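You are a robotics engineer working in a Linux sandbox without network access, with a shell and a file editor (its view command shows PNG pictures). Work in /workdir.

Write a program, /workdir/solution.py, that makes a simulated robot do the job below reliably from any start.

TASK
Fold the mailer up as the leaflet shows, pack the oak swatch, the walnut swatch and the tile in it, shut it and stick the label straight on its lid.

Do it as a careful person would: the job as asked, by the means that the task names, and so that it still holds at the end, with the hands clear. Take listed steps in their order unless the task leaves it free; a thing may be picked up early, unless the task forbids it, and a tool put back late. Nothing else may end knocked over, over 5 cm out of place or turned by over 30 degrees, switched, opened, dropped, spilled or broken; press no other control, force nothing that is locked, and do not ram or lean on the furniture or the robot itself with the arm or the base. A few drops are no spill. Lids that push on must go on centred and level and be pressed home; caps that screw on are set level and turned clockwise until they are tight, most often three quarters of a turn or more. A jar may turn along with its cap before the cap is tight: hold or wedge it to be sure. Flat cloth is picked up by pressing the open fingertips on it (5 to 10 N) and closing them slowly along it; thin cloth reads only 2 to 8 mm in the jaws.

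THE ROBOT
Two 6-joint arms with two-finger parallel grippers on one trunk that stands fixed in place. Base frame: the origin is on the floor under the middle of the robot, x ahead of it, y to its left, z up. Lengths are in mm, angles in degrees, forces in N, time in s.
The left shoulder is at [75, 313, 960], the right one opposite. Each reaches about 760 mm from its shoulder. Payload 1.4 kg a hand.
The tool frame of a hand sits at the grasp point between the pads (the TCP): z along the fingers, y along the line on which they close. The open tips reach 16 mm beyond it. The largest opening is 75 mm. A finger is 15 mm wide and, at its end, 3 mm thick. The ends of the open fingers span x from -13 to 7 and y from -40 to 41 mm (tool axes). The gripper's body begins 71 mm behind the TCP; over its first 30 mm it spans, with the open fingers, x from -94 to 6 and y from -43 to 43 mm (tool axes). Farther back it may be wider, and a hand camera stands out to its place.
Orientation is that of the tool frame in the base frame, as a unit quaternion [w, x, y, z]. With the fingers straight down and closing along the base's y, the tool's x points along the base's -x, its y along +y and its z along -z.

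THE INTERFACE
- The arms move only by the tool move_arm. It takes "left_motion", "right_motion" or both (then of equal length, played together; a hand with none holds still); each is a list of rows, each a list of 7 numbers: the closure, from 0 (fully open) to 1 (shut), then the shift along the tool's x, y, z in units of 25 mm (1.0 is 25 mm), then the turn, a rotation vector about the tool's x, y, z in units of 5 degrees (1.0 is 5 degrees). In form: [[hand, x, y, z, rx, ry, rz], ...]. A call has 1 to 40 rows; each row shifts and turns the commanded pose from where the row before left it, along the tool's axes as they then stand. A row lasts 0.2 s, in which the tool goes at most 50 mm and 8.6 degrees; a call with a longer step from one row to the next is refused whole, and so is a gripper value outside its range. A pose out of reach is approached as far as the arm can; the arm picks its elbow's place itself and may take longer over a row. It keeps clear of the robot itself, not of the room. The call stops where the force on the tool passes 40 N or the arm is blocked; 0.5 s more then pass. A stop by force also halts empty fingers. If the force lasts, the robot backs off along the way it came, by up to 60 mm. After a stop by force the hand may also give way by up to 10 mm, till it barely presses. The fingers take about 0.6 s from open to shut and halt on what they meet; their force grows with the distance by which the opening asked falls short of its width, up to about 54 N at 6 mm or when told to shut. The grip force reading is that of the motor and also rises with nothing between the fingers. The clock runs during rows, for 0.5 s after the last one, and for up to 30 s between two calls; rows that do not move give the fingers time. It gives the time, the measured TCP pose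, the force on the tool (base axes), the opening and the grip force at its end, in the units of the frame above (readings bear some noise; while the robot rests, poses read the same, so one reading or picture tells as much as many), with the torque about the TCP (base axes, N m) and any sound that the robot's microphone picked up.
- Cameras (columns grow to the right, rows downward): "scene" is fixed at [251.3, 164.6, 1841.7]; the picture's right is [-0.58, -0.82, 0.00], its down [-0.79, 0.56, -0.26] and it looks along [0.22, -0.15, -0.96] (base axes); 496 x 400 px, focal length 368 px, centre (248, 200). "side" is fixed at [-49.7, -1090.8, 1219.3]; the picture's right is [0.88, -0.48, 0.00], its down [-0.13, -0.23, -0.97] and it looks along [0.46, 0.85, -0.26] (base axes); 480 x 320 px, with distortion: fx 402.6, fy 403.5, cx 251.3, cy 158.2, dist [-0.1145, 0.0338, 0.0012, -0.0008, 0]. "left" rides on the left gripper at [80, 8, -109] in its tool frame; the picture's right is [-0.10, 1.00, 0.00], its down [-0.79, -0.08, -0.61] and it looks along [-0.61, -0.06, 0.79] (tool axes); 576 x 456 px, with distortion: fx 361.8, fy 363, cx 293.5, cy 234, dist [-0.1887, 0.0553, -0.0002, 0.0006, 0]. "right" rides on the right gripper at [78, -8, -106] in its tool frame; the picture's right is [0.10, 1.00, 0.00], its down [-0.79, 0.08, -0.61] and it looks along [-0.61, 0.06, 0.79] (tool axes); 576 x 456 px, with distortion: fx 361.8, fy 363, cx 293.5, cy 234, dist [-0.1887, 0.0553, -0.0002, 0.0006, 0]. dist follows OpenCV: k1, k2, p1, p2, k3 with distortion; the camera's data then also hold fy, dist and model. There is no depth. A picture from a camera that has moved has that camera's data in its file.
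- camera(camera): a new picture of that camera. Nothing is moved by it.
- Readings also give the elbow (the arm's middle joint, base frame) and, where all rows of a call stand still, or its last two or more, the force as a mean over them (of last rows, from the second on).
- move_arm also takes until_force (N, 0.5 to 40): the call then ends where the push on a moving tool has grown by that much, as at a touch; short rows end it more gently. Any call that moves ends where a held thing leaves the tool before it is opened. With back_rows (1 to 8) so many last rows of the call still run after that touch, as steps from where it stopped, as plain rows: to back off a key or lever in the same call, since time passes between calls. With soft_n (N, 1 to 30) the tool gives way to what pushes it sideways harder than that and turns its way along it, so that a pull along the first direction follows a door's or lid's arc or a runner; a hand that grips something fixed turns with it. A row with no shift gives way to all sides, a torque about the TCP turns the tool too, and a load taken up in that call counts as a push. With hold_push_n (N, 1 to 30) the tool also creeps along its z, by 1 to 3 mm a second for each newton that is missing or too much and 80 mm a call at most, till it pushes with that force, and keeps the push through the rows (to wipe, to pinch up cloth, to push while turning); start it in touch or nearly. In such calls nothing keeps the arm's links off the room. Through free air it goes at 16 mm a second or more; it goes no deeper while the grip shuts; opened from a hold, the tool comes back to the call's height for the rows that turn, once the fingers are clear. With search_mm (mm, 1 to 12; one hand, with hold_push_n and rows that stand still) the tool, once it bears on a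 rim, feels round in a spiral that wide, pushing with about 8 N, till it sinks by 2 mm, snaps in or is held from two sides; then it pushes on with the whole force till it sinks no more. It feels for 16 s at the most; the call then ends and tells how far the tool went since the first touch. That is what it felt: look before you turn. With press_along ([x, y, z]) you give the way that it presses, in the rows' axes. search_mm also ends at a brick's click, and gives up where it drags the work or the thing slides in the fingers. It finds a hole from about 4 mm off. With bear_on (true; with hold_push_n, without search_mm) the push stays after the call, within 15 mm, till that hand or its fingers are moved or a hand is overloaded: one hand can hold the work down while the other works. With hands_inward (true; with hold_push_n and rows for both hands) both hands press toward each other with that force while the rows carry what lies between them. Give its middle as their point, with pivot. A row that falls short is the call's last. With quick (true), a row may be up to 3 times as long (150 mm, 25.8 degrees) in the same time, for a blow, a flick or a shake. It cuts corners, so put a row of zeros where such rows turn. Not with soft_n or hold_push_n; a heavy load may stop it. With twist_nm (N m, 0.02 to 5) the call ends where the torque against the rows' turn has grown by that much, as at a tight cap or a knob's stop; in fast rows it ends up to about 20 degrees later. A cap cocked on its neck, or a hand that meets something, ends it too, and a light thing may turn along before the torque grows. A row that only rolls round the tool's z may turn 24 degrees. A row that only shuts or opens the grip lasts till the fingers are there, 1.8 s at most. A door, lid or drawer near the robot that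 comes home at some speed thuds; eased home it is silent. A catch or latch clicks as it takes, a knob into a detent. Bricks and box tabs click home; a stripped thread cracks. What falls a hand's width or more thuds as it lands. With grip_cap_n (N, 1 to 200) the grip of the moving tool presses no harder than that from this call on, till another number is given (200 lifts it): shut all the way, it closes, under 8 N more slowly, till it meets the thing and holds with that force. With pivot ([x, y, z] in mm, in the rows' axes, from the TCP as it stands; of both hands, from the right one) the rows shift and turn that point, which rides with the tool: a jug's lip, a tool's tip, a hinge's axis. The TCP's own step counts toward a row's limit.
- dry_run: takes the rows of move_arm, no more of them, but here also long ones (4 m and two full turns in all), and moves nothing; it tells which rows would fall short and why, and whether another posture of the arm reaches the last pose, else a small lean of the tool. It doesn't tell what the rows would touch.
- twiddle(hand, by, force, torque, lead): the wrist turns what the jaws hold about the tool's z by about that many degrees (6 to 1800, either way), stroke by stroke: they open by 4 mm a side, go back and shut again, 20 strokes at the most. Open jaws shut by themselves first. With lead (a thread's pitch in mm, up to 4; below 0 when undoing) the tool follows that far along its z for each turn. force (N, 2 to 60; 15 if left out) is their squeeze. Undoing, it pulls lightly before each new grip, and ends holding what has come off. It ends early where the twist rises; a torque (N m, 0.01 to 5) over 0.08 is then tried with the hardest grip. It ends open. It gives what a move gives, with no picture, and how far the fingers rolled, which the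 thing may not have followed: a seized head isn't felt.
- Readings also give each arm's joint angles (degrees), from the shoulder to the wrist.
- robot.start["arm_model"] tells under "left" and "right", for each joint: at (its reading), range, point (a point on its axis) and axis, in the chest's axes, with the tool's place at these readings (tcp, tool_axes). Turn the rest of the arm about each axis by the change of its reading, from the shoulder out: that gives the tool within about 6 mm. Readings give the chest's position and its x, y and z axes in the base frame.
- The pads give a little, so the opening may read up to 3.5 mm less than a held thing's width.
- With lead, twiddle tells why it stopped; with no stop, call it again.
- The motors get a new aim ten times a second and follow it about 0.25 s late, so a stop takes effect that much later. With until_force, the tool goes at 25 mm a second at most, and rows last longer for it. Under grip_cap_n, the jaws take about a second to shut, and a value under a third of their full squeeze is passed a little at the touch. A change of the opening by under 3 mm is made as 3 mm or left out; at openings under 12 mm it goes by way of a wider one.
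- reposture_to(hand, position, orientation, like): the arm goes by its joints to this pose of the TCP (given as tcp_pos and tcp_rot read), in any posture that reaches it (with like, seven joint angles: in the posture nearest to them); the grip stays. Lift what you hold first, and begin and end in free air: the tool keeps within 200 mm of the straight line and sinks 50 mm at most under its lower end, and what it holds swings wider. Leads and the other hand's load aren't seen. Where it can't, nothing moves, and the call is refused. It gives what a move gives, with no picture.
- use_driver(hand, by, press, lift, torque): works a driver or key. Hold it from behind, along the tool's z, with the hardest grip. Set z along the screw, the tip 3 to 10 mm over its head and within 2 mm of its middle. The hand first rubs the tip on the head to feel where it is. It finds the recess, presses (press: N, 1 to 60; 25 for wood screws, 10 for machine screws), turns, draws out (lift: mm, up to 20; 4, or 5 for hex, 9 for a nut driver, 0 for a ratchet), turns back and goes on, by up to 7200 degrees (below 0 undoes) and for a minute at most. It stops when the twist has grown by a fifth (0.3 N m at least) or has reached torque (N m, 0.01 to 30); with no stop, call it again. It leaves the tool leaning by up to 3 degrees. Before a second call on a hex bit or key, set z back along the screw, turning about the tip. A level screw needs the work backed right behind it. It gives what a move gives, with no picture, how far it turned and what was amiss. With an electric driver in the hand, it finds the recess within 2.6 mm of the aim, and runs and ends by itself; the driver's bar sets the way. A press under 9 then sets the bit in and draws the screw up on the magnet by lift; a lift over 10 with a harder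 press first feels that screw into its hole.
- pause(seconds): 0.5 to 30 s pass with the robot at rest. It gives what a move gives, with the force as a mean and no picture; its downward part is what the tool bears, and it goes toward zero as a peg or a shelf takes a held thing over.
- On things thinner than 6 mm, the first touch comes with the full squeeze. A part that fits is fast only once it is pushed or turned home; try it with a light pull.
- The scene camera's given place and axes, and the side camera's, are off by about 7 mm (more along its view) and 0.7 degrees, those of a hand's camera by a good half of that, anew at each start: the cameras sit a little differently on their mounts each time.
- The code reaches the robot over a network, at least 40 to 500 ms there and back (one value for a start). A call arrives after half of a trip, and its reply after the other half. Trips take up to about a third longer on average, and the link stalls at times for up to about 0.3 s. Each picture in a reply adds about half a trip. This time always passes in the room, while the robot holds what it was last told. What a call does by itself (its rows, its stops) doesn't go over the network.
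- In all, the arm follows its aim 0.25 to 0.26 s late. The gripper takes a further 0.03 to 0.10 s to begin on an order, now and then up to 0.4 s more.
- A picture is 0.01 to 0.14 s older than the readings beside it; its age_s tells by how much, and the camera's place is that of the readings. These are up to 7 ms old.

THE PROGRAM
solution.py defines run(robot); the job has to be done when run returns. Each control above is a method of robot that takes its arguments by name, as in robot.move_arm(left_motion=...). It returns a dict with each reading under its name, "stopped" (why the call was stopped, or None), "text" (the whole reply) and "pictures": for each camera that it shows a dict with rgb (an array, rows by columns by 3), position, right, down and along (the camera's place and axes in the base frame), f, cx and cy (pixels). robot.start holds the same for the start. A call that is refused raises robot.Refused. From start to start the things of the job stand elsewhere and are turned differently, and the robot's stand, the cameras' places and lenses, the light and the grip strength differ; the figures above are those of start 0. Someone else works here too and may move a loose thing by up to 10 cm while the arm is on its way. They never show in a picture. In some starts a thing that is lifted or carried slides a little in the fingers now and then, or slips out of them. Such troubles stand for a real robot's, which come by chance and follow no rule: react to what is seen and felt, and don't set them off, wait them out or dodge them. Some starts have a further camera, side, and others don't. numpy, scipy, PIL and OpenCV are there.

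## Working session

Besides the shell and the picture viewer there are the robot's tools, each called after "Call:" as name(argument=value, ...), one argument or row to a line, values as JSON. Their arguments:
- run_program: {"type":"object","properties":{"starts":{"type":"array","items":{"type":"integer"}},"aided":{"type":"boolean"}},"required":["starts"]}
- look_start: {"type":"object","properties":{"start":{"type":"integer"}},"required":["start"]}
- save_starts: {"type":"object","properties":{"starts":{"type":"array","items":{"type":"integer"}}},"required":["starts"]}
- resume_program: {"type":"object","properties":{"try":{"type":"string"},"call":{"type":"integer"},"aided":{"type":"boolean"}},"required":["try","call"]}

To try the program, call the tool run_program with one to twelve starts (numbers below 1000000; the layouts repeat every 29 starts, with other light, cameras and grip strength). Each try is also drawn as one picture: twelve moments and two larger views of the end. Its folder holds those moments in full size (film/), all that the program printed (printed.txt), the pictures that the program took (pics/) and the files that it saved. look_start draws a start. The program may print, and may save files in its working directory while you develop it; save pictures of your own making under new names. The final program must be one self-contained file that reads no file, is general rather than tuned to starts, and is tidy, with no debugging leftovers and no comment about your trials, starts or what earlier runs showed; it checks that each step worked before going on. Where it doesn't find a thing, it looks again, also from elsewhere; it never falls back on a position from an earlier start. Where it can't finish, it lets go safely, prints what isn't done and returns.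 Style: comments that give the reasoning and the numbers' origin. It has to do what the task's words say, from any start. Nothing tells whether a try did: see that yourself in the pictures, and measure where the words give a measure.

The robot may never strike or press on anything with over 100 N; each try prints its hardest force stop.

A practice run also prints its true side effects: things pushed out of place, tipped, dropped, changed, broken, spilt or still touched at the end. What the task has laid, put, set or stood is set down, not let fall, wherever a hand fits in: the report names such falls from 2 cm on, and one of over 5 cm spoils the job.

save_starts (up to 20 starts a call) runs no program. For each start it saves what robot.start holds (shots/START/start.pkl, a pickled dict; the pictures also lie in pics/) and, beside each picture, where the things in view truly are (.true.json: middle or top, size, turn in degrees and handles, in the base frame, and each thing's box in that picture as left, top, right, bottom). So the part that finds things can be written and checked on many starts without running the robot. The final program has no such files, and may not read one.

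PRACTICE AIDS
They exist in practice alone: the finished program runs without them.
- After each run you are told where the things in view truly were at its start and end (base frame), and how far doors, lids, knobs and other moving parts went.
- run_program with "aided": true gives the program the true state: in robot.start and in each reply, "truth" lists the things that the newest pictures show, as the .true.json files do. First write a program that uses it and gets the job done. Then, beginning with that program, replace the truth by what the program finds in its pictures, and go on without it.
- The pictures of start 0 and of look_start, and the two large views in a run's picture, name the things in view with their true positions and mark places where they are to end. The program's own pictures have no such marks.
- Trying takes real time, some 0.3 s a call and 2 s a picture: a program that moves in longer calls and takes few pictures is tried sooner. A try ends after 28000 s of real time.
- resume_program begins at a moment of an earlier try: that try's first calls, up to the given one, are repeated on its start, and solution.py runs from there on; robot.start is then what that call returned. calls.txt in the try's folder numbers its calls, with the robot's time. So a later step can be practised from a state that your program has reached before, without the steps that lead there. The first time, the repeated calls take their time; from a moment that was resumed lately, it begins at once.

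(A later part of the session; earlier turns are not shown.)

```bash
cd /workdir && cat src/g_a_hands.py src/g_look.py
```

```text
# ---------------------------------------------------------------- what the hands do

PRESS = 18          # N on the card: enough for friction to hold it, and well short of the 40 N stop
FRICTION = .55      # of card on the table
KEPT = .595         # the share of a bend that a crease keeps ...
CREEP = 7           # ... once it has been held for so many seconds
STARTED = 11        # degrees at which a fingertip gets under a flap


def crease_moment(name, angle):
    """N mm that hold a crease at that angle: all of the first 12 degrees is spring, and 40 % of the rest."""
    length = np.ptp(np.array(PANELS[name][3]) @ np.abs(PANELS[name][2][::-1]))
    return np.sign(angle) * length * .02 * min(abs(angle), 7 + .4 * abs(angle))


def reaching(arm, p, least=0):
    """The tilt that a hand facing away from its shoulder needs to get down at p."""
    return float(np.clip((arm.outward(p)[1] - 420) / 4.4, least, 38))


class Hands:
    """The strokes that the job is made of."""

    def __init__(self, robot):
        self.robot = robot
        self.body = Body(robot)
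        self.left, self.right = self.body.arms
        self.room = Room(self.body)
        self.packed = {}        # name: Box, in the mailer's axes, of each sample that lies in it
        self.done = set()       # the steps that leave nothing to be seen
        self.taken_from = None  # the grasp in which the left hand took the sample that it holds
        self.label_grip = None  # how the right hand holds the label

    @property
    def mailer(self):
        return self.room.mailer

    def expect(self, angles):
        self.room.mailer = self.mailer.folded(angles)

    def move(self, arm, *poses, **options):
        if not self.body.move(arm, *poses, **options):
            raise Trouble("the %s hand was stopped: %s" % (arm.name, self.body.reply["stopped"]))

    def dwell(self):
        self.body.pause(CREEP)

    def travel(self, arm, pose):
        self.room.travel(arm, pose)

    def go_home(self, *arms):
        for arm in arms:
            if norm(arm.at().p - arm.home().p) > 30:
                self.travel(arm, arm.home())

    def approach(self, arm, pose, way=Z * 35, within=1.2):
        """Travel to a place that far off the pose, then go straight in and settle."""
        self.travel(arm, pose.but(way))
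        self.move(arm, pose, step=15, rest=1)
        self.body.settle(arm, within=within)

    def press(self, poses, force=PRESS):
        """Set fingertips down and press. The push is aimed for only once they are down."""
        for arm, pose in poses.items():
            self.travel(arm, pose.but(Z * 35))
        self.body.move_both({arm: [pose.but(Z * 6)] for arm, pose in poses.items()}, step=15, rest=1)
        self.body.settle(*poses, within=2.5, rounds=2)
        self.body.move_both({arm: [pose.but(push=-Z * 3), pose.but(push=-Z * force)]
                             for arm, pose in poses.items()}, step=4, rest=1)

    def lift_off(self, *arms, height=40):
        """Ease the push, then rise from where the fingertips are."""
        here = {arm: Pose(arm.at().p, arm.goal.R, arm.goal.opening) for arm in arms}
        for arm in arms:
            arm.trim = np.zeros(6)
        self.body.move_both({arm: [pose, pose.but(Z * 12), pose.but(Z * height)] for arm, pose in here.items()},
                            step=15)

    def set_down(self, pose, opening, push=3):
        """Lower what the left hand holds until the ground bears it, and let go."""
        arm = self.left
        self.move(arm, pose.but(Z * 22, 0), step=15, rest=1)
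        self.body.settle(arm)
        self.move(arm, pose.but(Z * 4, 0), pose.but(opening=0, push=-Z * push), step=6, rest=1)
        if (arm.at().p - pose.p)[2] > 5:
            # Caught on a neighbour's edge: sideways it slips off that, and shoves the neighbour aside.
            self.move(arm, *[pose.but(pose.R[:, 1] * aside, 0, -Z * 3) for aside in (10, -10, 0)], step=4, rest=1)
        self.move(arm, arm.goal.but(), arm.goal.but(opening=opening), rest=2)
        self.taken_from = None

    def start_flap(self, name):
        """Raise a flat flap's edge far enough to get a fingertip under it.

        One fingertip stands on the card behind the crease and the other pad squeezes the flap's edge.
        Rocking about the first bends the crease by 34 degrees, of which 13 stay."""
        arm, crease = self.left, Crease(self.mailer, name)
        pivot = crease.flat(-22, flap_depth(name) + 4.5 - FULL_OPENING, CARD / 2)
        # The less the hand tilts, the more of the pad's end is down beside the card's edge.
        tilt = next((tilt for tilt in (2, 6, 10, 15)
                     if self.room.margin(arm, [crease.pose(pivot + Z * 40, 88, tilt, 75, 1)]) > 12), 20)

        def span(angle, width, opening, force, share=1.0):
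            pose = crease.pose(pivot, angle, tilt, width, 1, -Z * force)
            return pose.but(opening=opening, push=pose.push, moment=share * pose.moment)

        self.approach(arm, span(88, 75, 75, 0).but(Z * 6))
        self.move(arm, span(88, 75, 75, 3, .5), span(88, 75, 75, 20, .7), step=4, rest=1)
        free = span(128, 68, 75, 0)
        self.body.move(arm, span(88, 73, 50, 20, .7), span(88, 71, 50, 21, .7), span(88, 70, 50, 22, .7),
                       span(105, 69, 50, 22), span(128, 68, 50, 22), span(128.5, 68, 50, 20), span(128, 68, 75, 18),
                       free, grip_cap_n=14)
        self.move(arm, free.but(Z * 30), grip_cap_n=200)
        self.expect({name: 14})

# ---------------------------------------------------------------- looking

ASIDE = ((190, 550), (60, 600))     # x and y at which the left hand hides nothing; the right one stands opposite
LID_TOP = 65.0


class Looker(Hands):
    """Finds the things, and finds out how far the robot's readings are off."""

    def __init__(self, robot):
        super().__init__(robot)
        self.scene_error, self.calibrated = np.zeros(6), False
        self.label, self.laid = None, None      # Boxes of the label: on the feeder, and on the lid
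        self.doubted = {}                       # name: the place at which the hand's camera missed a sample
        self.unchecked = False                  # whether the mailer is to be looked at before a hand goes down to it

    def picture(self, camera):
        return self.robot.camera(camera=camera)["pictures"][camera]

    def scene(self):
        view = View(self.picture("scene")).nudged(self.scene_error)
        view.hide(np.vstack([whole_arm(arm) for arm in self.body.arms]), 8 if self.calibrated else 18)
        take_table_colour(view, TABLE_TOP)
        return view

    def hand_view(self, arm):
        view = HandView(self.picture(arm.name), arm)
        view.hide(whole_arm(self.body.other(arm)), 8)
        take_table_colour(view, TABLE_TOP)
        return view

    def stand_aside(self, x, y):
        """Both hands high up beside the table, where they hide least of it."""
        tracks = {}
        for arm in self.body.arms:
            arm.goal, arm.trim = Pose((x, arm.side * y, 990), tool(0), FULL_OPENING), np.zeros(6)
            tracks[arm] = [(q, FULL_OPENING) for q in self.body.between(arm, arm.joints(*arm.aim), arm.solve(arm.goal))]
        self.body.play(tracks, rest=1)

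    def survey(self):
        """Table, flat blank, leaflet, feeder and samples. What the arms hide shows once they stand elsewhere."""
        room = self.room
        room.things, room.mailer, self.label = {}, None, None
        for place in ASIDE:
            self.stand_aside(*place)
            view, z = self.scene(), room.top if room.table else TABLE_TOP
            if not room.mailer:
                table, blank = find_table(view, z), find_blank(view, z)
                if not table or not blank:
                    continue
                room.table, room.mailer = table, fit_flat(view, blank)
                far_strip = Box(table.centre + (220, 0, 180), (260, TABLE[1], 320))
                room.things["leaflet"] = find_leaflet(view, table, room.mailer) or far_strip
            self.spot_missing(view, .4)
            if not self.missing():
                break
        if not room.mailer:
            raise Trouble("the flat mailer is nowhere to be seen")

    def missing(self):
        return ([name for name in SAMPLES if name not in self.room.things and name not in self.packed]
                + ["label"] * (not self.label and not self.label_grip and not self.laid))

    def spot_missing(self, view, hidden):
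        if "label" in self.missing():
            self.spot_label(view, hidden)
        for name in SAMPLES:
            if name in self.missing():
                self.spot_sample(view, name, hidden)

    def ground(self, view, height):
        """The whole table, at that height over it."""
        table = self.room.table
        return Ground(view, vec(*table.centre[:2], self.room.top + height), table.half[:2] + 20, 3.5)

    def spot_label(self, view, hidden=.05):
        """Put the feeder down in the room if the view shows the label on it."""
        label, score = find_label(self.ground(view, FEEDER[2] - 1))
        if score > .62 and hidden_share(view, label, 40) < hidden and norm(self.mailer.own(label.centre)) > 130:
            self.label = label = fit_top(view, whiteness(view), label, (5, 3, 2)) or label
            self.room.things["feeder"] = Box(label.centre + label.axes @ (0, FEEDER_BEHIND, 1 - FEEDER[2] / 2), FEEDER,
                                             label.axes)

    def spot_sample(self, view, name, hidden=.05):
        """Put the sample down in the room if the view shows it lying on the table."""
        room, ground = self.room, self.ground(view, SAMPLE[2])
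        fixed = {key: box for key, box in room.things.items() if key not in SAMPLES}
        box, score = find_sample(ground, name, ground.bare(room.table, self.mailer, fixed))
        if score > .5 and hidden_share(view, box, 8) < hidden:
            likeness = sample_likeness(view.warmth - view.table_warmth, view.grey / view.table_grey, name)
            room.things[name] = fit_top(view, view.masked(likeness), box, (5, 3)) or box

    def viewpoints(self, arm, count):
        """Poses over the blank, as unlike as can be, from which the camera has much of its rim in clear view."""
        lens, pool = self.hand_view(arm), []
        rim, outward = (each[OUTER_RIM] @ self.mailer.axes.T for each in (RIM_PLACE, RIM_NORMAL))
        for x, y, height, heading, tilt, lean in np.random.default_rng(0).uniform(
                (300, -90, 70, -25, -15, -30), (560, 260, 190, 115, 50, 35), (900, 6)):
            pose = Pose((x, arm.side * y, self.room.top + height), tool(-arm.side * heading, tilt, arm.side * lean),
                        FULL_OPENING)
            q = arm.solve(pose, spare=8)
            if q is None:
                continue
            # The fingers stand in the lower 60 % of the picture.
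            off = np.abs(lens.foreseen(q).pixels(self.mailer.origin + rim) - lens.centre * (1, .45))
            seen = outward[(off < lens.centre * (.92, .38)).all(1), :2]
            if np.linalg.eigvalsh(seen.T @ seen)[0] > 22 and self.room.margin(arm, [pose]) > 30:
                pool.append((q / (20, 15, 20, 25, 25, 45), pose))
        chosen = pool[:1]
        while 0 < len(chosen) < min(count, len(pool)):
            chosen.append(max(pool, key=lambda each: min(norm(each[0] - other[0]) for other in chosen)))
        return [pose for _, pose in sorted(chosen, key=lambda each: each[0][5])]

    def sight(self, arm):
        """Pictures of the blank from one hand: the sightings, and where its own fingers show."""
        sightings, fingers = [], []
        for pose in self.viewpoints(arm, 11):
            try:
                self.room.travel(arm, pose, 20, 39)
            except Trouble:
                continue
            view = self.hand_view(arm)
            fit = sight_blank(view, self.mailer, vec(30, 30, 30, 10, 10, 10))
            if fit:
                sightings.append((view, view.nudged(fit[0]), fit[1]))
            fingers.append(finger_pixels(view.light, view.own_fingers(arm.error)))
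        self.go_home(arm)
        fingers = [each for each in fingers if each is not None]
        if len(sightings) < 5 or not fingers:
            raise Trouble("the %s hand's camera doesn't make out the blank" % arm.name)
        return sightings, (sightings[0][0], np.median(fingers, 0))

    def calibrate(self):
        """The blank is the yardstick: each hand looks at it in many postures, then the scene camera does."""
        before = self.mailer
        seen = {arm: self.sight(arm) for arm in self.body.arms}
        view = self.scene()
        after = fit_flat(view, before)
        if strokes_between(before, after) > .03:
            raise Trouble("the blank was moved while the hands looked at it")
        mailer = calibrate([each for sightings, _ in seen.values() for each in sightings],
                           {arm: fingers for arm, (_, fingers) in seen.items()}, before)
        fit = sight_blank(view, mailer, 3 * view.doubt)
        if not fit:
            raise Trouble("the scene camera doesn't make out the blank")
        self.scene_error, self.calibrated = fit[0], True
        self.room.table.centre[2] += mailer.origin[2] - self.room.top
        for arm in self.body.arms:
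            self.body.anchor(arm)

    def aimed(self, place, target, heading=None):
        """The hand at that place, with the target in the clear part of its camera's picture."""
        heading, tilt = bearing(target - place) if heading is None else heading, 0
        for _ in range(4):
            way = (target - place - tool(heading, tilt) @ (80, 0, -125)) @ turn(Z * heading)
            tilt = bearing((-way[2], way[0])) - 17
        return Pose(place, tool(heading, tilt, bearing((-way[2], way[1]))), FULL_OPENING)

    def get_bearings(self):
        for tries_left in (2, 1, 0):
            self.survey()
            try:
                self.calibrate()
                break
            except Trouble:
                if not tries_left:
                    raise
                self.withdraw()
        self.survey()
        self.look(())

    def view_from(self, arm, place, target, heading=None):
        """Take a hand to where its camera sees the target. False if there is no way."""
        pose = self.aimed(vec(*place), target, heading)
        try:
            self.room.travel(arm, pose.but(opening=0) if arm is self.right and self.label_grip else pose)
        except Trouble:
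            return False
        return True

    def go_looking(self):
        """Both hands to where they see the mailer from either side and leave it in the scene camera's view."""
        waiting = list(self.body.arms)
        for _ in range(3):
            waiting = [arm for arm in waiting if not self.view_from(arm, (330, 260 * arm.side, 980), self.middle())]
            if len(waiting) == 2 or waiting and _:
                self.withdraw()

    def middle(self):
        return self.mailer.point(0, 15, 30)

    def close_views(self):
        views = []
        for arm in self.body.arms[:1 + (not self.label_grip)]:
            if self.view_from(arm, self.middle() + (-45, 95 * arm.side, 215), self.middle(), -25 * arm.side):
                views.append(self.hand_view(arm))
                self.view_from(arm, (330, 260 * arm.side, 980), self.middle())
        return views

    def look(self, bent):
        """Find out where everything is now. bent names the creases that the hands have been at."""
        self.go_looking()
        views = [self.scene()] + [self.hand_view(arm) for arm in self.body.arms]
        expected, open_box = self.mailer, len(latched(self.mailer)) == 12 and self.mailer.angles["lid"] < 20
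        self.room.mailer, share = fit_mailer(views, expected, bent, range(-30, 31, 3))
        if bent or open_box or share < SURE:
            views += self.close_views()
            self.room.mailer, share = fit_mailer(views, self.mailer, bent, [0])
        if share < SURE:
            again = fit_mailer(views, expected, CREASES, range(0, 360, 6))
            self.room.mailer, share = max((self.mailer, share), again, key=lambda each: each[1])
        if share < .55:
            raise Trouble("the mailer doesn't lie on its floor, or can't be made out")
        if self.mailer.angles["lid"] < 20:
            self.spot_samples(views)
        if self.mailer.angles["lid"] > 80:
            self.spot_laid_label(views[0])
        if not self.label_grip and not self.laid:
            self.spot_label(views[0])

    def spot_samples(self, views):
        """A sample that doesn't show is taken to be hidden where it was; that is checked before it is gripped."""
        mailer = self.mailer
        for name in SAMPLES:
            box, score = find_packed(views, mailer, name) if len(latched(mailer)) == 12 else (None, 0)
            if score > .33:
                self.packed[name] = Box(mailer.own(box.centre), SAMPLE, mailer.axes.T @ box.axes)
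                self.room.things.pop(name, None)
            else:
                self.spot_sample(views[0], name)
                if name in self.room.things:
                    self.packed.pop(name, None)

    def spot_laid_label(self, view):
        label, score = find_label(Ground(view, self.mailer.point(0, 0, LID_TOP), (150, 150), 2))
        if score > .55 and np.abs(self.mailer.own(label.centre)).max() < 90:
            square = Box(label.centre, LABEL, turn(Z * (self.mailer.yaw + wrap(label.yaw - self.mailer.yaw, 90))))
            self.laid = fit_top(view, whiteness(view), square, (5, 3, 2)) or square

    def search(self):
        """Look for what is missing: with the hands out of the scene camera's way, then with their own cameras."""
        room = self.room
        for arm in self.body.arms:
            self.view_from(arm, (ASIDE[0][0], arm.side * ASIDE[0][1], 990), vec(330, arm.side * 480, room.top))
        views = [self.scene()]
        self.spot_missing(views[0], .05)
        for y, x in product((450, 200, -200, -450), np.linspace(max(room.edge + 70, 300), 660, 3)):
            arm = self.left if y > 0 else self.right
            if self.missing() and self.view_from(arm, (np.clip(x - 120, 310, 400), y, 980), vec(x, y, room.top), 0):
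                views.append(self.hand_view(arm))
                self.spot_missing(views[-1], .05)
        for view in views:
            self.spot_missing(view, .5)
        self.go_looking()
        if self.missing():
            raise Trouble("the %s is nowhere to be seen" % self.missing()[0])

    def travel(self, arm, pose):
        """Someone may move the mailer while a hand is on its way to it."""
        self.room.travel(arm, pose)
        if self.unchecked:
            self.unchecked, view = False, self.scene()
            sightings = [Sighting(view)]
            here, other = (refine(sightings, start, CREASES, reaches) for start, reaches in (
                (self.mailer, (3, 2)), (place_mailer(view, self.mailer, range(-30, 31, 3)), (12, 8, 5, 3))))
            if strokes_between(self.mailer, other) > .1 and merit(sightings, other) > merit(sightings, here) + 100:
                self.room.mailer = other
                raise Trouble("the mailer has been moved")

    def withdraw(self):
        """After a mishap: set down a sample that is still held, let go of the card, and back away."""
        self.unchecked = False
        for arm in self.body.arms:
            self.body.anchor(arm)
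        if self.taken_from and self.left.opening > SAMPLE[1] - 6:
            with suppress(Trouble):
                self.travel(self.left, self.taken_from.but(Z * 40, 0))
                self.set_down(self.taken_from.but(opening=0), 60)
        self.taken_from = None
        for arm in self.body.arms:
            here = arm.at().but(opening=0 if arm is self.right and self.label_grip else min(arm.opening + 25, FULL_OPENING))
            if here.p[2] < self.room.top + 220:
                ways = [[here, here.back(50), here.back(50).but(Z * 30)], [here, here.but(Z * 50)], [here]]
                way = next(way for way in ways if len(way) == 1 or all(arm.solve(pose, spare=1) is not None for pose in way))
                with suppress(Trouble):
                    self.body.move(arm, here, rest=2, grip_cap_n=200)
                    self.body.move(arm, *way, step=12)
```

```bash
cd /workdir && cat src/n_job.py src/l_label.py src/k_shut.py src/x_dev.py
```

```text
# ---------------------------------------------------------------- the job


class Job(Leaflet):
    """Looks, does the first thing that is lacking, and looks again."""

    def __init__(self, robot):
        super().__init__(robot)
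        self.places, self.tries = {}, Counter()

    def usual_place(self, stage):
        """Front and back wall are folded with the blank sideways; from then on the front wall faces the robot."""
        x = self.room.edge + 55
        if stage == "walls":
            return Mailer((np.clip(x, 390, 415), 30, self.room.top), 0)
        return Mailer((np.clip(x, 388, 400), 15, self.room.top), -89)

    def margin_at(self, place, stage):
        return Rehearsal(self, place).margin(stage)

    def place_for(self, stage):
        """The place nearest to the usual one at which the stage can be done with room to spare."""
        if stage not in self.places:
            usual, best = self.usual_place(stage), (-np.inf, None)
            shifts = product((0, -12, 12), range(-20, 121, 20), (0, -8, 8, -16, 16))
            for shift in sorted(shifts, key=lambda shift: norm(shift / vec(12, 25, 7))):
                place = usual.shifted(*shift)
                best = max(best, (self.margin_at(place, stage), place), key=lambda each: each[0])
                if best[0] > 6:
                    break
            self.places[stage] = best[1] or usual
        return self.mailer.nearest(self.places[stage])

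    def astray(self, stage, place):
        """Moving it gets it within about 10 mm and 4 degrees of a place."""
        off = max(norm(self.mailer.origin - place.origin) / 10, abs(self.mailer.yaw - place.yaw) / 4)
        if off < .6 + self.tries[stage] / 8:
            return False
        return off > 5 or self.margin_at(self.mailer, stage) < min(4, self.margin_at(place, stage) - 3)

    def needed_ground(self, stage, place):
        """Points of the table that the mailer, or a hand at its left end, will come down on."""
        facing = self.usual_place("ears") if stage == "walls" else place
        ground = [[self.usual_place("lid").point(u, v, 8) for u in (-140, -90) for v in (-50, 0, 50, 110)],
                  [facing.point(u, v, 8) for u in (-140, -90) for v in (-50, 0, 50)]]
        if stage == "walls":
            ground += [footprint(stations(self.route(place))), [place.point(u, 325, 8) for u in (-50, 0, 50)]]
        if stage in ("walls", "ears", "left"):
            ground += [footprint([facing]), [facing.point(u, v, 8) for u in (-260, -300) for v in (-50, 0, 50)]]
        return np.vstack(ground)

    def next_step(self):
        step = next(self.lacking(), None)
        if step and self.missing():
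            self.search()
        if step is None or self.mailer.angles["lid"] > 80:
            return step
        place = self.place_for(step.stage)
        astray = self.astray(step.stage, place)
        place = place if astray else self.mailer
        busy = self.needed_ground(step.stage, place)
        for name in SAMPLES:
            if name not in self.packed and (self.room.things[name].distance(busy).min() < 15
                                            or not self.sample_grasp(name, tidy=True)):
                return Step("set the %s aside" % name, step.stage, "park", (name, busy))
        if not astray:
            return step
        if self.mailer.angles["front"] < 60:
            return Step("slide the blank into place", step.stage, "slide_once", [place])
        return Step("carry the mailer into place", step.stage, "carry", [place])

    def work(self):
        self.get_bearings()
        while step := self.next_step():
            self.tries[step.name] += 1
            self.tries[step.stage] += "into place" in step.name
            if self.tries[step.stage] > 18 or self.tries[step.name] > 6 and "into place" not in step.name:
                raise Trouble("several tries to %s came to nothing" % step.name)
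            self.unchecked = step.method not in ("park", "pack", "stick_label")
            try:
                self.perform(step)
            except (Trouble, self.robot.Refused) as trouble:
                print("Trying to %s: %s." % (step.name, trouble))
                self.withdraw()
            self.look(step.creases)


def run(robot):
    job = Job(robot)
    try:
        job.work()
        print("The mailer is packed, shut and labelled.")
    except (Trouble, robot.Refused) as trouble:
        print("Giving up: %s." % trouble)
        if job.mailer:
            job.withdraw()
            job.go_looking()
            print("Not done:", "; ".join(step.name for step in job.lacking()))

# ---------------------------------------------------------------- the label

PEEL_EDGE = -11.5       # where the label leaves the feeder, from its middle; 24 mm stand out
CORNER = vec(31, 11)    # the fingertips hold it this far beside its middle, and this far from that line
LABEL_U = 20.0


class LabelGrip:
    """Jaws above and below a near corner of the label (end 1: the right one).

    The camera is on their right (side 1) or left, and skew turns them in their own plane."""

    def __init__(self, end, side, skew):
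        self.end, self.side, self.skew = end, side, skew

    def holding(self, label, slope, opening=0.0):
        """The label lies flat but for that corner, which is bent up by the slope."""
        place = vec(self.end * CORNER[0], PEEL_EDGE - CORNER[1] * cos(slope), CORNER[1] * sin(slope))
        return Pose(label.centre + label.axes @ place,
                    tool(label.yaw + 90 + 90 * self.side, self.skew, self.side * (slope - 90)), opening)

    def taking(self, label, slope):
        """Before the label, with the lower fingertip under it, gripping it, peeling it, and clear of the feeder."""
        grip, axes = self.holding(label, slope), label.axes * (self.end, 1, 1)
        lower = label.centre + axes @ (CORNER[0], PEEL_EDGE - CORNER[1] - 2, -7)
        under = Pose(lower + 15 * grip.R[:, 1] * np.sign(grip.R[2, 1]), grip.R, 30)
        peeled = grip.swung(label.centre + axes @ (24, 0, 0), -14 * self.end * axes[:, 1])
        return [under.but(axes @ (0, -30, 0)), under, grip, peeled,
                peeled.but(axes @ (-12, 0, 40)), peeled.but(axes @ (-20, 0, 85))]

    def laying(self, label, slope):
        """The label slopes straight out of the jaws, so its far edge touches first; then it is let down flat."""
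        edge, R = label.centre + label.axes @ (0, LABEL[1] / 2, 0), self.holding(label, slope).R

        def hanging(angle):
            hinge = edge + (LABEL[1] / 2 - PEEL_EDGE) * label.axes @ (0, -cos(angle), sin(angle))
            return Pose(self.holding(label, slope).p + hinge - label.centre - PEEL_EDGE * label.axes[:, 1], R)

        return [hanging(slope).but(Z * 45)] + [hanging(angle) for angle in np.linspace(slope + 6, 0, 6)]


class Labeller(Shutter):
    """The leaflet's step 8."""

    def label_place(self):
        """As in the leaflet: a little to the right of the lid's middle, to be read from the front."""
        return Box(self.mailer.point(LABEL_U, 5, LID_TOP), LABEL, self.mailer.axes)

    def laying_slope(self, grip):
        """The flattest slope at which the hand can lay the label, or None."""
        return next((slope for slope in (22, 28, 35, 42, 50)
                     if self.room.margin(self.right, grip.laying(self.label_place(), slope), ("lid",)) > 3), None)

    def take_label(self, label):
        """Peel the label off by a corner. Pulled by the middle or straight out, it takes the feeder along."""
        arm, best = self.right, (0, None, None)
        options = product(((-1, -15), (-1, -30), (-1, -38), (1, 0), (1, 15)), (25, 33, 42, 52, 62))
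        for (side, skew), slope in sorted(options, key=lambda each: abs(each[0][1] + 15) + abs(each[1] - 33)):
            grip = LabelGrip(1, side, skew)
            margin = self.room.margin(arm, grip.taking(label, slope), ("feeder",))
            if margin > best[0] and self.laying_slope(grip):
                best = margin, grip, slope
            if best[0] > 14:
                break
        _, grip, slope = best
        if not grip:
            raise Trouble("the label is out of reach")
        before, under, held, *away = grip.taking(label, slope)
        self.approach(arm, before, label.axes @ (0, -10, 25))
        self.move(arm, under, step=8, rest=1)
        self.body.settle(arm, within=1.5)
        self.move(arm, under.toward(held, .5), held, step=3, rest=2)
        self.label_grip = grip
        self.move(arm, *[pose.but(push=Z * 1.5) for pose in away], step=4, rest=1)

    def label_slip(self, grip, slope):
        """By what shift and turn the label in the jaws is off. It sticks out of them, drooping by about 7 degrees."""
        held, view = self.right.at(), self.scene()
        flat = turn(Z * (bearing(held.R @ grip.holding(self.label_place(), slope).R.T @ self.mailer.axes[:, 0])))
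        axes = flat @ turn(X * (7 - slope))
        hanging = Box(held.p + axes @ (-grip.end * CORNER[0], CORNER[1] - PEEL_EDGE, 0), LABEL, axes)
        seen = fit_top(view, whiteness(view), hanging, (7, 5, 3, 2))
        if seen:
            return seen.centre - hanging.centre, wrap(seen.yaw - hanging.yaw)
        on_feeder, self.label = self.label, None
        self.spot_label(view, .5)
        if self.label:
            self.label_grip = None
            raise Trouble("the label has stayed on the feeder")
        self.label = on_feeder
        return np.zeros(3), 0

    def lay_label(self, grip):
        """Lay the label down, pin it with the left hand and draw the right one out from under its corner."""
        arm, place = self.right, self.label_place()
        slope = self.laying_slope(grip) or 35
        self.approach(arm, grip.laying(place, slope)[0], Z * 30)
        shift, swivel = self.label_slip(grip, slope)
        # Up to 3 degrees and 5 mm of what is seen may be due to the droop.
        swivel, shift = swivel * (abs(swivel) > 3), shift * (norm(shift) > 5)
        _, *down = grip.laying(Box(place.centre - shift, LABEL, turn(-Z * swivel) @ place.axes), slope)
        self.move(arm, down[0], step=8, rest=1)
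        self.body.settle(arm, within=1)
        self.move(arm, *down[1:], step=3, rest=1)
        self.press({self.left: bearing_on(self.mailer.point(LABEL_U - 18, 8, LID_TOP), tool(self.mailer.yaw - 20, 42), -Z)}, 8)
        up = arm.goal.R[:, 1] * np.sign(arm.goal.R[2, 1])
        free = arm.goal.but(up * 7, 14)
        self.label_grip = self.label = None
        self.move(arm, free, rest=1)
        self.move(arm, free.but(place.axes @ (0, -30, 3)), free.but(place.axes @ (20, -45, 30)), step=6)
        self.lift_off(self.left)

    def smooth_label(self):
        """Press it on all over, from the middle outward. Rubbing would push the light box about."""
        arm, label = self.left, self.laid or self.label_place()

        def dab(u, v):
            return bearing_on(label.centre + label.axes @ (u, v, 0), tool(self.mailer.yaw + 45, 24), -Z)

        self.approach(arm, dab(0, 0).but(Z * 8))
        for u, v in product((0, 16, 32, -16, -32), (0, 24, -24)):
            pose = dab(u, v)
            self.move(arm, pose.but(Z * 10), pose, pose.but(push=-Z * 10), step=8, rest=2)
            self.move(arm, pose, pose.but(Z * 10), step=8)
        self.lift_off(arm)
        self.done.add("smoothed")

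    def stick_label(self):
        if not self.label_grip:
            self.take_label(self.label)
        self.lay_label(self.label_grip)

# ---------------------------------------------------------------- shutting



class Shutter(Packer):
    """The leaflet's steps 6 and 7."""

    def raise_lid(self):
        """The left hand holds the box; a right finger behind the wing draws the lid up, and past upright."""
        mailer, arm = self.mailer, self.right
        hinge = Crease(mailer, "lid", -1)

        def behind(lid, clear=0.0):
            return hinge.pose(hinge.polar(WING_HINGE + 18, 78, lid, -CARD / 2 - clear), max(lid, 0), 40, 60, -1)

        lid = mailer.angles["lid"]
        self.grip_wall(self.left)
        self.move(self.left, self.left.goal.but(push=-Z * 6))
        start = behind(lid).but(-hinge.up * (12 - 25 * sin(min(lid, 0))))
        self.approach(arm, start, -start.R[:, 2] * 45, within=2)
        self.move(arm, *[behind(angle) for angle in np.linspace(lid + 10, 20, 7)], step=8, rest=1)
        self.dwell()
        self.move(arm, behind(0, 12), behind(0, 12).back(50), step=12)
        self.let_go(self.left)
        self.expect({"lid": -3})

    def hold_lid(self, arm):
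        """Pinch lid and tuck flap as one from above, hold them upright and press the box down by them."""
        hinge = Crease(self.mailer, "lid", arm.side)

        def holding(lid, opening=0.0):
            return hinge.pose(hinge.polar(-38 * arm.side, 93, lid), max(lid, 0), 35, opening)

        lid = self.mailer.angles["lid"]
        start = holding(lid, 60)
        self.approach(arm, start, -start.R[:, 2] * 100, within=2)
        self.move(arm, holding(lid, 10), holding(0), step=6, rest=2)
        self.move(arm, holding(0).but(push=-Z * 10), rest=1)
        self.body.settle(arm, only=(X, Y))

    def fold_wing(self, side, to=157):
        """With the lid held upright, shut fingers push the wing round its crease."""
        mailer, arm, name = self.mailer.folded({"lid": 0}), getattr(self, side), side + " wing"
        s, crease, holder = -arm.side, Crease(mailer, name), self.body.other(arm)

        def finger(angle, effort=0.0, clear=0.0):
            R = tool(mailer.yaw + 90 + s * np.interp(angle, (60, 150), (90, 22)), 56)
            return bearing_on(crease.polar(LID_HINGE + 66, 42, angle, -CARD / 2 - clear), R, crease.radial(angle + 90), 0,
                              effort * crease_moment(name, angle) / 42)

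        self.hold_lid(holder)
        first = mailer.angles[name]
        start = finger(first, 0, 22)
        self.approach(arm, start, -start.R[:, 2] * 30, within=2)
        self.move(arm, *[finger(angle, .6) for angle in np.linspace(first + 5, to - 4, 12)], step=8, rest=1)
        self.move(arm, finger(to, .6), rest=1)
        self.body.settle(arm, only=[crease.radial(to + 90)], within=.8)
        self.dwell()
        arm.trim = np.zeros(6)
        self.move(arm, *[finger(angle) for angle in np.linspace(to - 10, 85, 5)], finger(85, 0, 25), step=10)
        self.let_go(holder, 40, -holder.goal.R[:, 2] * 100)
        self.expect({name: KEPT * to, "lid": -2})

    def fold_tuck(self, to=140):
        """Pinch the tuck flap at its free edge and turn it over, while the lid leans back to make way."""
        mailer, arm = self.mailer, self.left

        def holding(angle, lid, opening=0.0, effort=0.0):
            crease = Crease(mailer.folded({"lid": lid}), "tuck")
            pose = crease.pose(crease.polar(-32, 26, angle), angle, 10, opening)
            moment = effort * crease_moment("tuck", angle)
            push = (effort * crease_moment("lid", lid) - moment) / (TUCK_HINGE - LID_HINGE) * crease.up
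            return pose.but(push=push - 2 * effort * crease.out,
                            moment=moment * crease.axis + np.cross(crease.flat(-32, 0) - pose.p, push))

        self.hold_rim()
        first, lid = mailer.angles["tuck"], mailer.angles["lid"]
        start = holding(first, lid, 44)
        start = Pose(start.p, holding(max(first, 18 - lid), lid).R, 44)
        self.approach(arm, start, -start.R[:, 2] * 45, within=2)
        self.move(arm, start.but(opening=0), rest=2)
        begin = max(first, 18 - lid)
        self.move(arm, *[holding(begin + (to - begin) * t, lid + (86 - to - lid) * t, 0, 1) for t in np.linspace(.1, 1, 12)],
                  step=8, rest=1)
        self.body.settle(arm, within=2, rounds=2)
        self.dwell()
        self.move(arm, *[holding(angle, 86 - angle) for angle in np.linspace(to - 10, 80, 6)], step=10, rest=1)
        self.let_go(arm, 24, -arm.goal.R[:, 2] * 50)
        self.lift_off(self.right)
        self.expect({"tuck": KEPT * to, "lid": -3})

    def hold_rim(self):
        """The right hand holds the box down by the top of its side wall, leaning well away from the lid."""
        mailer, arm = self.mailer, self.right
        pose = bearing_on(mailer.point(86.5, -30, 66), tool(mailer.yaw + 160, 62), -Z)
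        self.approach(arm, pose.but(Z * 5), within=1)
        self.move(arm, pose.but(push=-Z * 3), pose.but(push=-Z * 10 - mailer.axes[:, 0]), step=4, rest=1)

    def shut_lid(self):
        """The rear finger pushes the lid down; the front finger holds the tuck flap in till it is behind the wall."""
        mailer, arm, depth = self.mailer, self.left, 33
        hinge = Crease(mailer, "lid")

        def pushing(lid, lean=0, opening=FULL_OPENING, force=1.2, radius=TUCK_HINGE - LID_HINGE - depth):
            return hinge.pose(hinge.polar(-15, radius, lid, -CARD / 2), lean, 22, opening, -1,
                              force * hinge.radial(lid + 90))

        def tucking(lid, tuck):
            """Both fingertips at the same depth down either side of the crease. The pads give by some 7 mm."""
            half = 90 - tuck / 2
            pose = pushing(lid, lid - half, 2 * depth * sin(half) + CARD * cos(half))
            return pose.but(opening=pose.opening - 7 * (tuck - 85) / 50, push=pose.push)

        lid = mailer.angles["lid"]
        self.approach(arm, pushing(lid - 6, force=0, radius=92 - lid * .3), Z * 45, within=2)
        if lid < TUCKED:
            self.move(arm, *[pushing(angle, radius=92 - angle * .3) for angle in np.linspace(min(lid + 15, 48), 48, 5)],
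                      step=8, rest=1)
            self.body.settle(arm, within=1.5, rounds=2)
            self.move(arm, tucking(48, 85), step=5, rest=3, grip_cap_n=20)
            self.move(arm, *[tucking(47, tuck) for tuck in (95, 105, 115, 125, 135)], step=4, rest=2)
            self.move(arm, *[tucking(angle, 135) for angle in (54, 61, 68)], step=4, rest=2)
            self.move(arm, pushing(70, 30, 38, 2.5), pushing(72, 15, 50, 3), pushing(74, 5, 62, 3), step=3, rest=1)
        self.move(arm, pushing(82, 0, 70, 3), pushing(90, 0, 75, 3), step=6, rest=1, grip_cap_n=200)
        self.move(arm, pushing(90, force=10), rest=2)
        self.dwell()
        self.lift_off(arm, height=70)
        self.expect({"lid": 90, "tuck": 90})

# ---------------------------------------------------------------- dev only
import os, pickle, time, sys, glob
np.set_printoptions(precision=1, suppress=True, linewidth=200)
START = int((re.findall(r'start(\d+)', os.getcwd()) or [0])[0])
SHORT={'front':'F','back':'B','right front ear':'RFe','left front ear':'LFe','right back ear':'RBe','left back ear':'LBe','right outer':'Ro','left outer':'Lo','right top':'Rt','left top':'Lt','right inner':'Ri','left inner':'Li','lid':'lid','tuck':'tuck','right wing':'Rw','left wing':'Lw'}
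def mine(n): return n[7:].replace('wall top','top').replace(' wall','').replace(' flap','').replace('lid wing','wing')
def log(*a):
    with open('log.txt','a') as f: f.write(' '.join(str(x) for x in a)+'\n')
def enc(x):
    if isinstance(x,dict): return {k:enc(v) for k,v in x.items()} if not isinstance(x,Counter) else x
    if isinstance(x,(Pose,Box,Mailer,LabelGrip)): return ('@',type(x).__name__,enc(x.__dict__))
    return x
def dec(x):
    if isinstance(x,dict) and not isinstance(x,Counter): return {k:dec(v) for k,v in x.items()}
    if isinstance(x,tuple) and len(x)==3 and isinstance(x[0],str) and x[0]=='@':
        o=object.__new__(globals()[x[1]]); o.__dict__.update(dec(x[2])); return o
    return x
class Dev:
    def __init__(s,robot):
        s.r=robot; s.start=robot.start; s.Refused=robot.Refused; s.n=0; s.things={}; s.ang={}; s.fresh=set(); s.c=None; s.take(robot.start)
    def take(s,r):
        t=r.get('truth',[]); s.fresh=set()
        for x in (t.get('things',[]) if isinstance(t,dict) else t):
            s.things[x['name']]=x
            if x['name'].startswith('mailer ') and 'now' in x: s.ang[mine(x['name'])]=x['now']; s.fresh.add(mine(x['name']))
    def __getattr__(s,name):
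        def call(**k):
            try: r=getattr(s.r,name)(**k)
            except s.Refused as e: log('!! refused',e); raise
            s.n+=1; s.take(r)
            for key,v in r.items():
                if 'reach' in key or key=='heard' and 'click' not in str(v): log('!! #%d'%s.n,key,str(v)[:160])
                elif key=='heard': log('#%d'%s.n,v)
            if r.get('stopped'): log('!! #%d stopped'%s.n,r['stopped'])
            return r
        return call
    def tomine(s,p):
        (o,y),(o2,y2)=s.c['true'],s.c['mine']; return o2+turn(Z*(y2-y))@(np.array(p,float)-o)
    def mailer(s):
        m=s.things['mailer']; return Mailer(s.tomine([*m['centre'][:2],740]),m['yaw']+s.c['mine'][1]-s.c['true'][1],s.ang)
    def state(s):
        m=s.things.get('mailer')
        return ' '.join('%s%s%g'%(SHORT[n],'=' if n in s.fresh else '~',round(s.ang[n])) for n in SHORT if abs(s.ang.get(n,0))>=1)+(' | %g %g %g y%g t%g'%(*m['centre'],m['yaw'],m['tilt']) if m else '')
class J(Job):
    def __init__(s,robot):
        Job.__init__(s,Dev(robot)); s.tag='start'; s.V=[]; s.hook()
    def hook(s):
        play,settle,fit=Body.play,Body.settle,fit_mailer
        def logged(b,tracks,rest=0,patience=3,**o):
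            r=play(b,tracks,rest,patience,**o); s.save(None)
            f=sys._getframe(1); names=[]
            while f and len(names)<9: names.append(f.f_code.co_name); f=f.f_back
            if 'travel' not in names and 'settle' not in names: s.note(tracks,[n for n in names if n not in('move','move_both','swing','logged')][0])
            return r
        def settled_(b,*arms,**o):
            r=settle(b,*arms,**o); s.note(arms,'settled'); return r
        def fitted(*a):
            r=fit(*a); s.share=r[1]; return r
        Body.play,Body.settle=logged,settled_; globals()['fit_mailer']=fitted
    def note(s,arms,tag):
        M=s.mailer; d=s.robot
        if M: log('#%d'%d.n,tag,*['%s %s e%s F%s o%.0f'%(a.name[0],np.round(M.own(a.at().p)),np.round((a.at().p-a.goal.p)@M.axes),np.round(np.array(s.body.reply[a.name+'_ft_force'])@M.axes),a.opening) for a in arms],d.state())
    def save(s,name):
        os.makedirs('st',exist_ok=True); d=s.robot
        pickle.dump(enc(dict(job={k:v for k,v in s.__dict__.items() if k not in('robot','body','left','right','room','V','last','get_bearings')},room={k:v for k,v in s.room.__dict__.items() if k!='body'},left=s.left.__dict__,right=s.right.__dict__,dev=dict(n=d.n,things=d.things,ang=d.ang,c=d.c))),open('st/%d%s.pkl'%(d.n,name or ''),'wb'))
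    def restore(s,run,call,start=None):
        F=sorted(glob.glob('/workdir/runs/%s_start%d/st/%d[._]*pkl'%(run,START if start is None else start,call))); x=dec(pickle.load(open(F[-1],'rb')))
        s.__dict__.update(x['job']); s.room.__dict__.update(x['room']); s.left.__dict__.update(x['left']); s.right.__dict__.update(x['right']); s.robot.__dict__.update(x['dev']); s.get_bearings=lambda:None
        return s
    def picture(s,camera):
        s.last=Job.picture(s,camera); return s.last
    def keep(s,cam,v):
        s.V.append(dict(cam=cam,data=s.last,eye=v.eye,axes=v.axes,hidden=np.packbits(v.hidden),n=s.robot.n)); return v
    def scene(s): return s.keep('scene',Job.scene(s))
    def hand_view(s,arm): return s.keep(arm.name,Job.hand_view(s,arm))
    def survey(s):
        d=s.robot; m=d.things.get('mailer'); Job.survey(s); s.V=[]
        if not s.calibrated: return
        if m: d.c=dict(true=(vec(*m['centre'][:2],740),m['yaw']),mine=(s.mailer.origin,m['yaw']+wrap(s.mailer.yaw-m['yaw'])))
        log('== cal',np.round(s.mailer.origin).astype(int),'y%.0f edge %.0f'%(s.mailer.yaw,s.room.edge))
    def perform(s,step):
        s.tag=step.method; log('>> #%d'%s.robot.n,step.name); s.V=[]
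        try: Job.perform(s,step)
        except Trouble as e: log('!! trouble #%d'%s.robot.n,e); raise
        finally:
            if s.V: pickle.dump(dict(views=s.V,raw=s.robot.things,c=s.robot.c),open('in_%03d_%s.pkl'%(s.robot.n,s.tag),'wb'))
    def search(s):
        log('!! search',s.missing()); Job.search(s)
    def label_slip(s,grip,slope):
        r=Job.label_slip(s,grip,slope); log('== slip',r[0]@s.mailer.axes,'%.1f'%r[1]); return r
    def look(s,bent):
        d=s.robot; G=s.mailer; s.V=[]; t=time.process_time(); s.share=0
        try: Job.look(s,bent)
        finally:
            M=s.mailer; T=d.mailer() if d.c else M; dy=d.c['mine'][1]-d.c['true'][1] if d.c else 0
            things={k:(d.tomine(x['centre']),x.get('yaw',0)+dy) for k,x in d.things.items() if k in SAMPLES+('label',)} if d.c else {}
            pickle.dump(dict(tag=s.tag,creases=list(bent),views=s.V,true=(T.origin,T.yaw,T.angles),fit=(M.origin,M.yaw,M.angles),guess=(G.origin,G.yaw,G.angles),raw=d.things,c=d.c,things=things),open('look_%03d_%s.pkl'%(d.n,s.tag),'wb'))
            err=['%s%+.0f'%(SHORT[k],M.angles[k]-T.angles[k]) for k in CREASES if abs(M.angles[k]-T.angles[k])>7 and k not in settled(M,())]
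            if norm(M.origin-T.origin)>4 or abs(wrap(M.yaw-T.yaw))>2: err.append('pose%s%.0f'%(T.own(M.origin)[:2],wrap(M.yaw-T.yaw)))
            for k,(c,y) in things.items():
                b=s.room.things.get(k) if k!='label' else s.laid or s.label
                if b and (norm((b.centre-c)[:2])>9 or abs(wrap(b.yaw-y,180))>8): err.append('%s%s%.0f'%(k[:3],np.round(b.centre-c)[:2],wrap(b.yaw-y,180)))
            if s.share<.8: err.append('share%.2f'%s.share)
            if s.tag in('pack','nudge','gather') and s.packed: err.append(' '.join('%s%s'%(k[0],np.round(b.centre[:2]).astype(int)) for k,b in s.packed.items() if s.tag=='gather' or k==list(s.packed)[-1]))
            if s.laid: err.append('laid%s%.1f'%(np.round(M.own(s.laid.centre)[:2]),wrap(s.laid.yaw-M.yaw)))
            log('look',s.tag,' '.join('%s=%.0f'%(SHORT[k],a) for k,a in M.angles.items() if abs(a)>=1),'| %.0f %.0f 0 y%.0f'%(*M.origin[:2],M.yaw),'off',G.own(M.origin)[:2],round(wrap(M.yaw-G.yaw),1))
            if err: log('!!',*err)
            s.save('_look')
def finish(j):
    try: j.work(); log('== DONE')
    except (Trouble,j.robot.Refused) as e:
        log('!! FAILED',e)
        if j.mailer: j.withdraw(); j.go_looking()
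    log('== calls',j.robot.n,'cpu %.0f'%time.process_time())
def run(robot): finish(J(robot))
```

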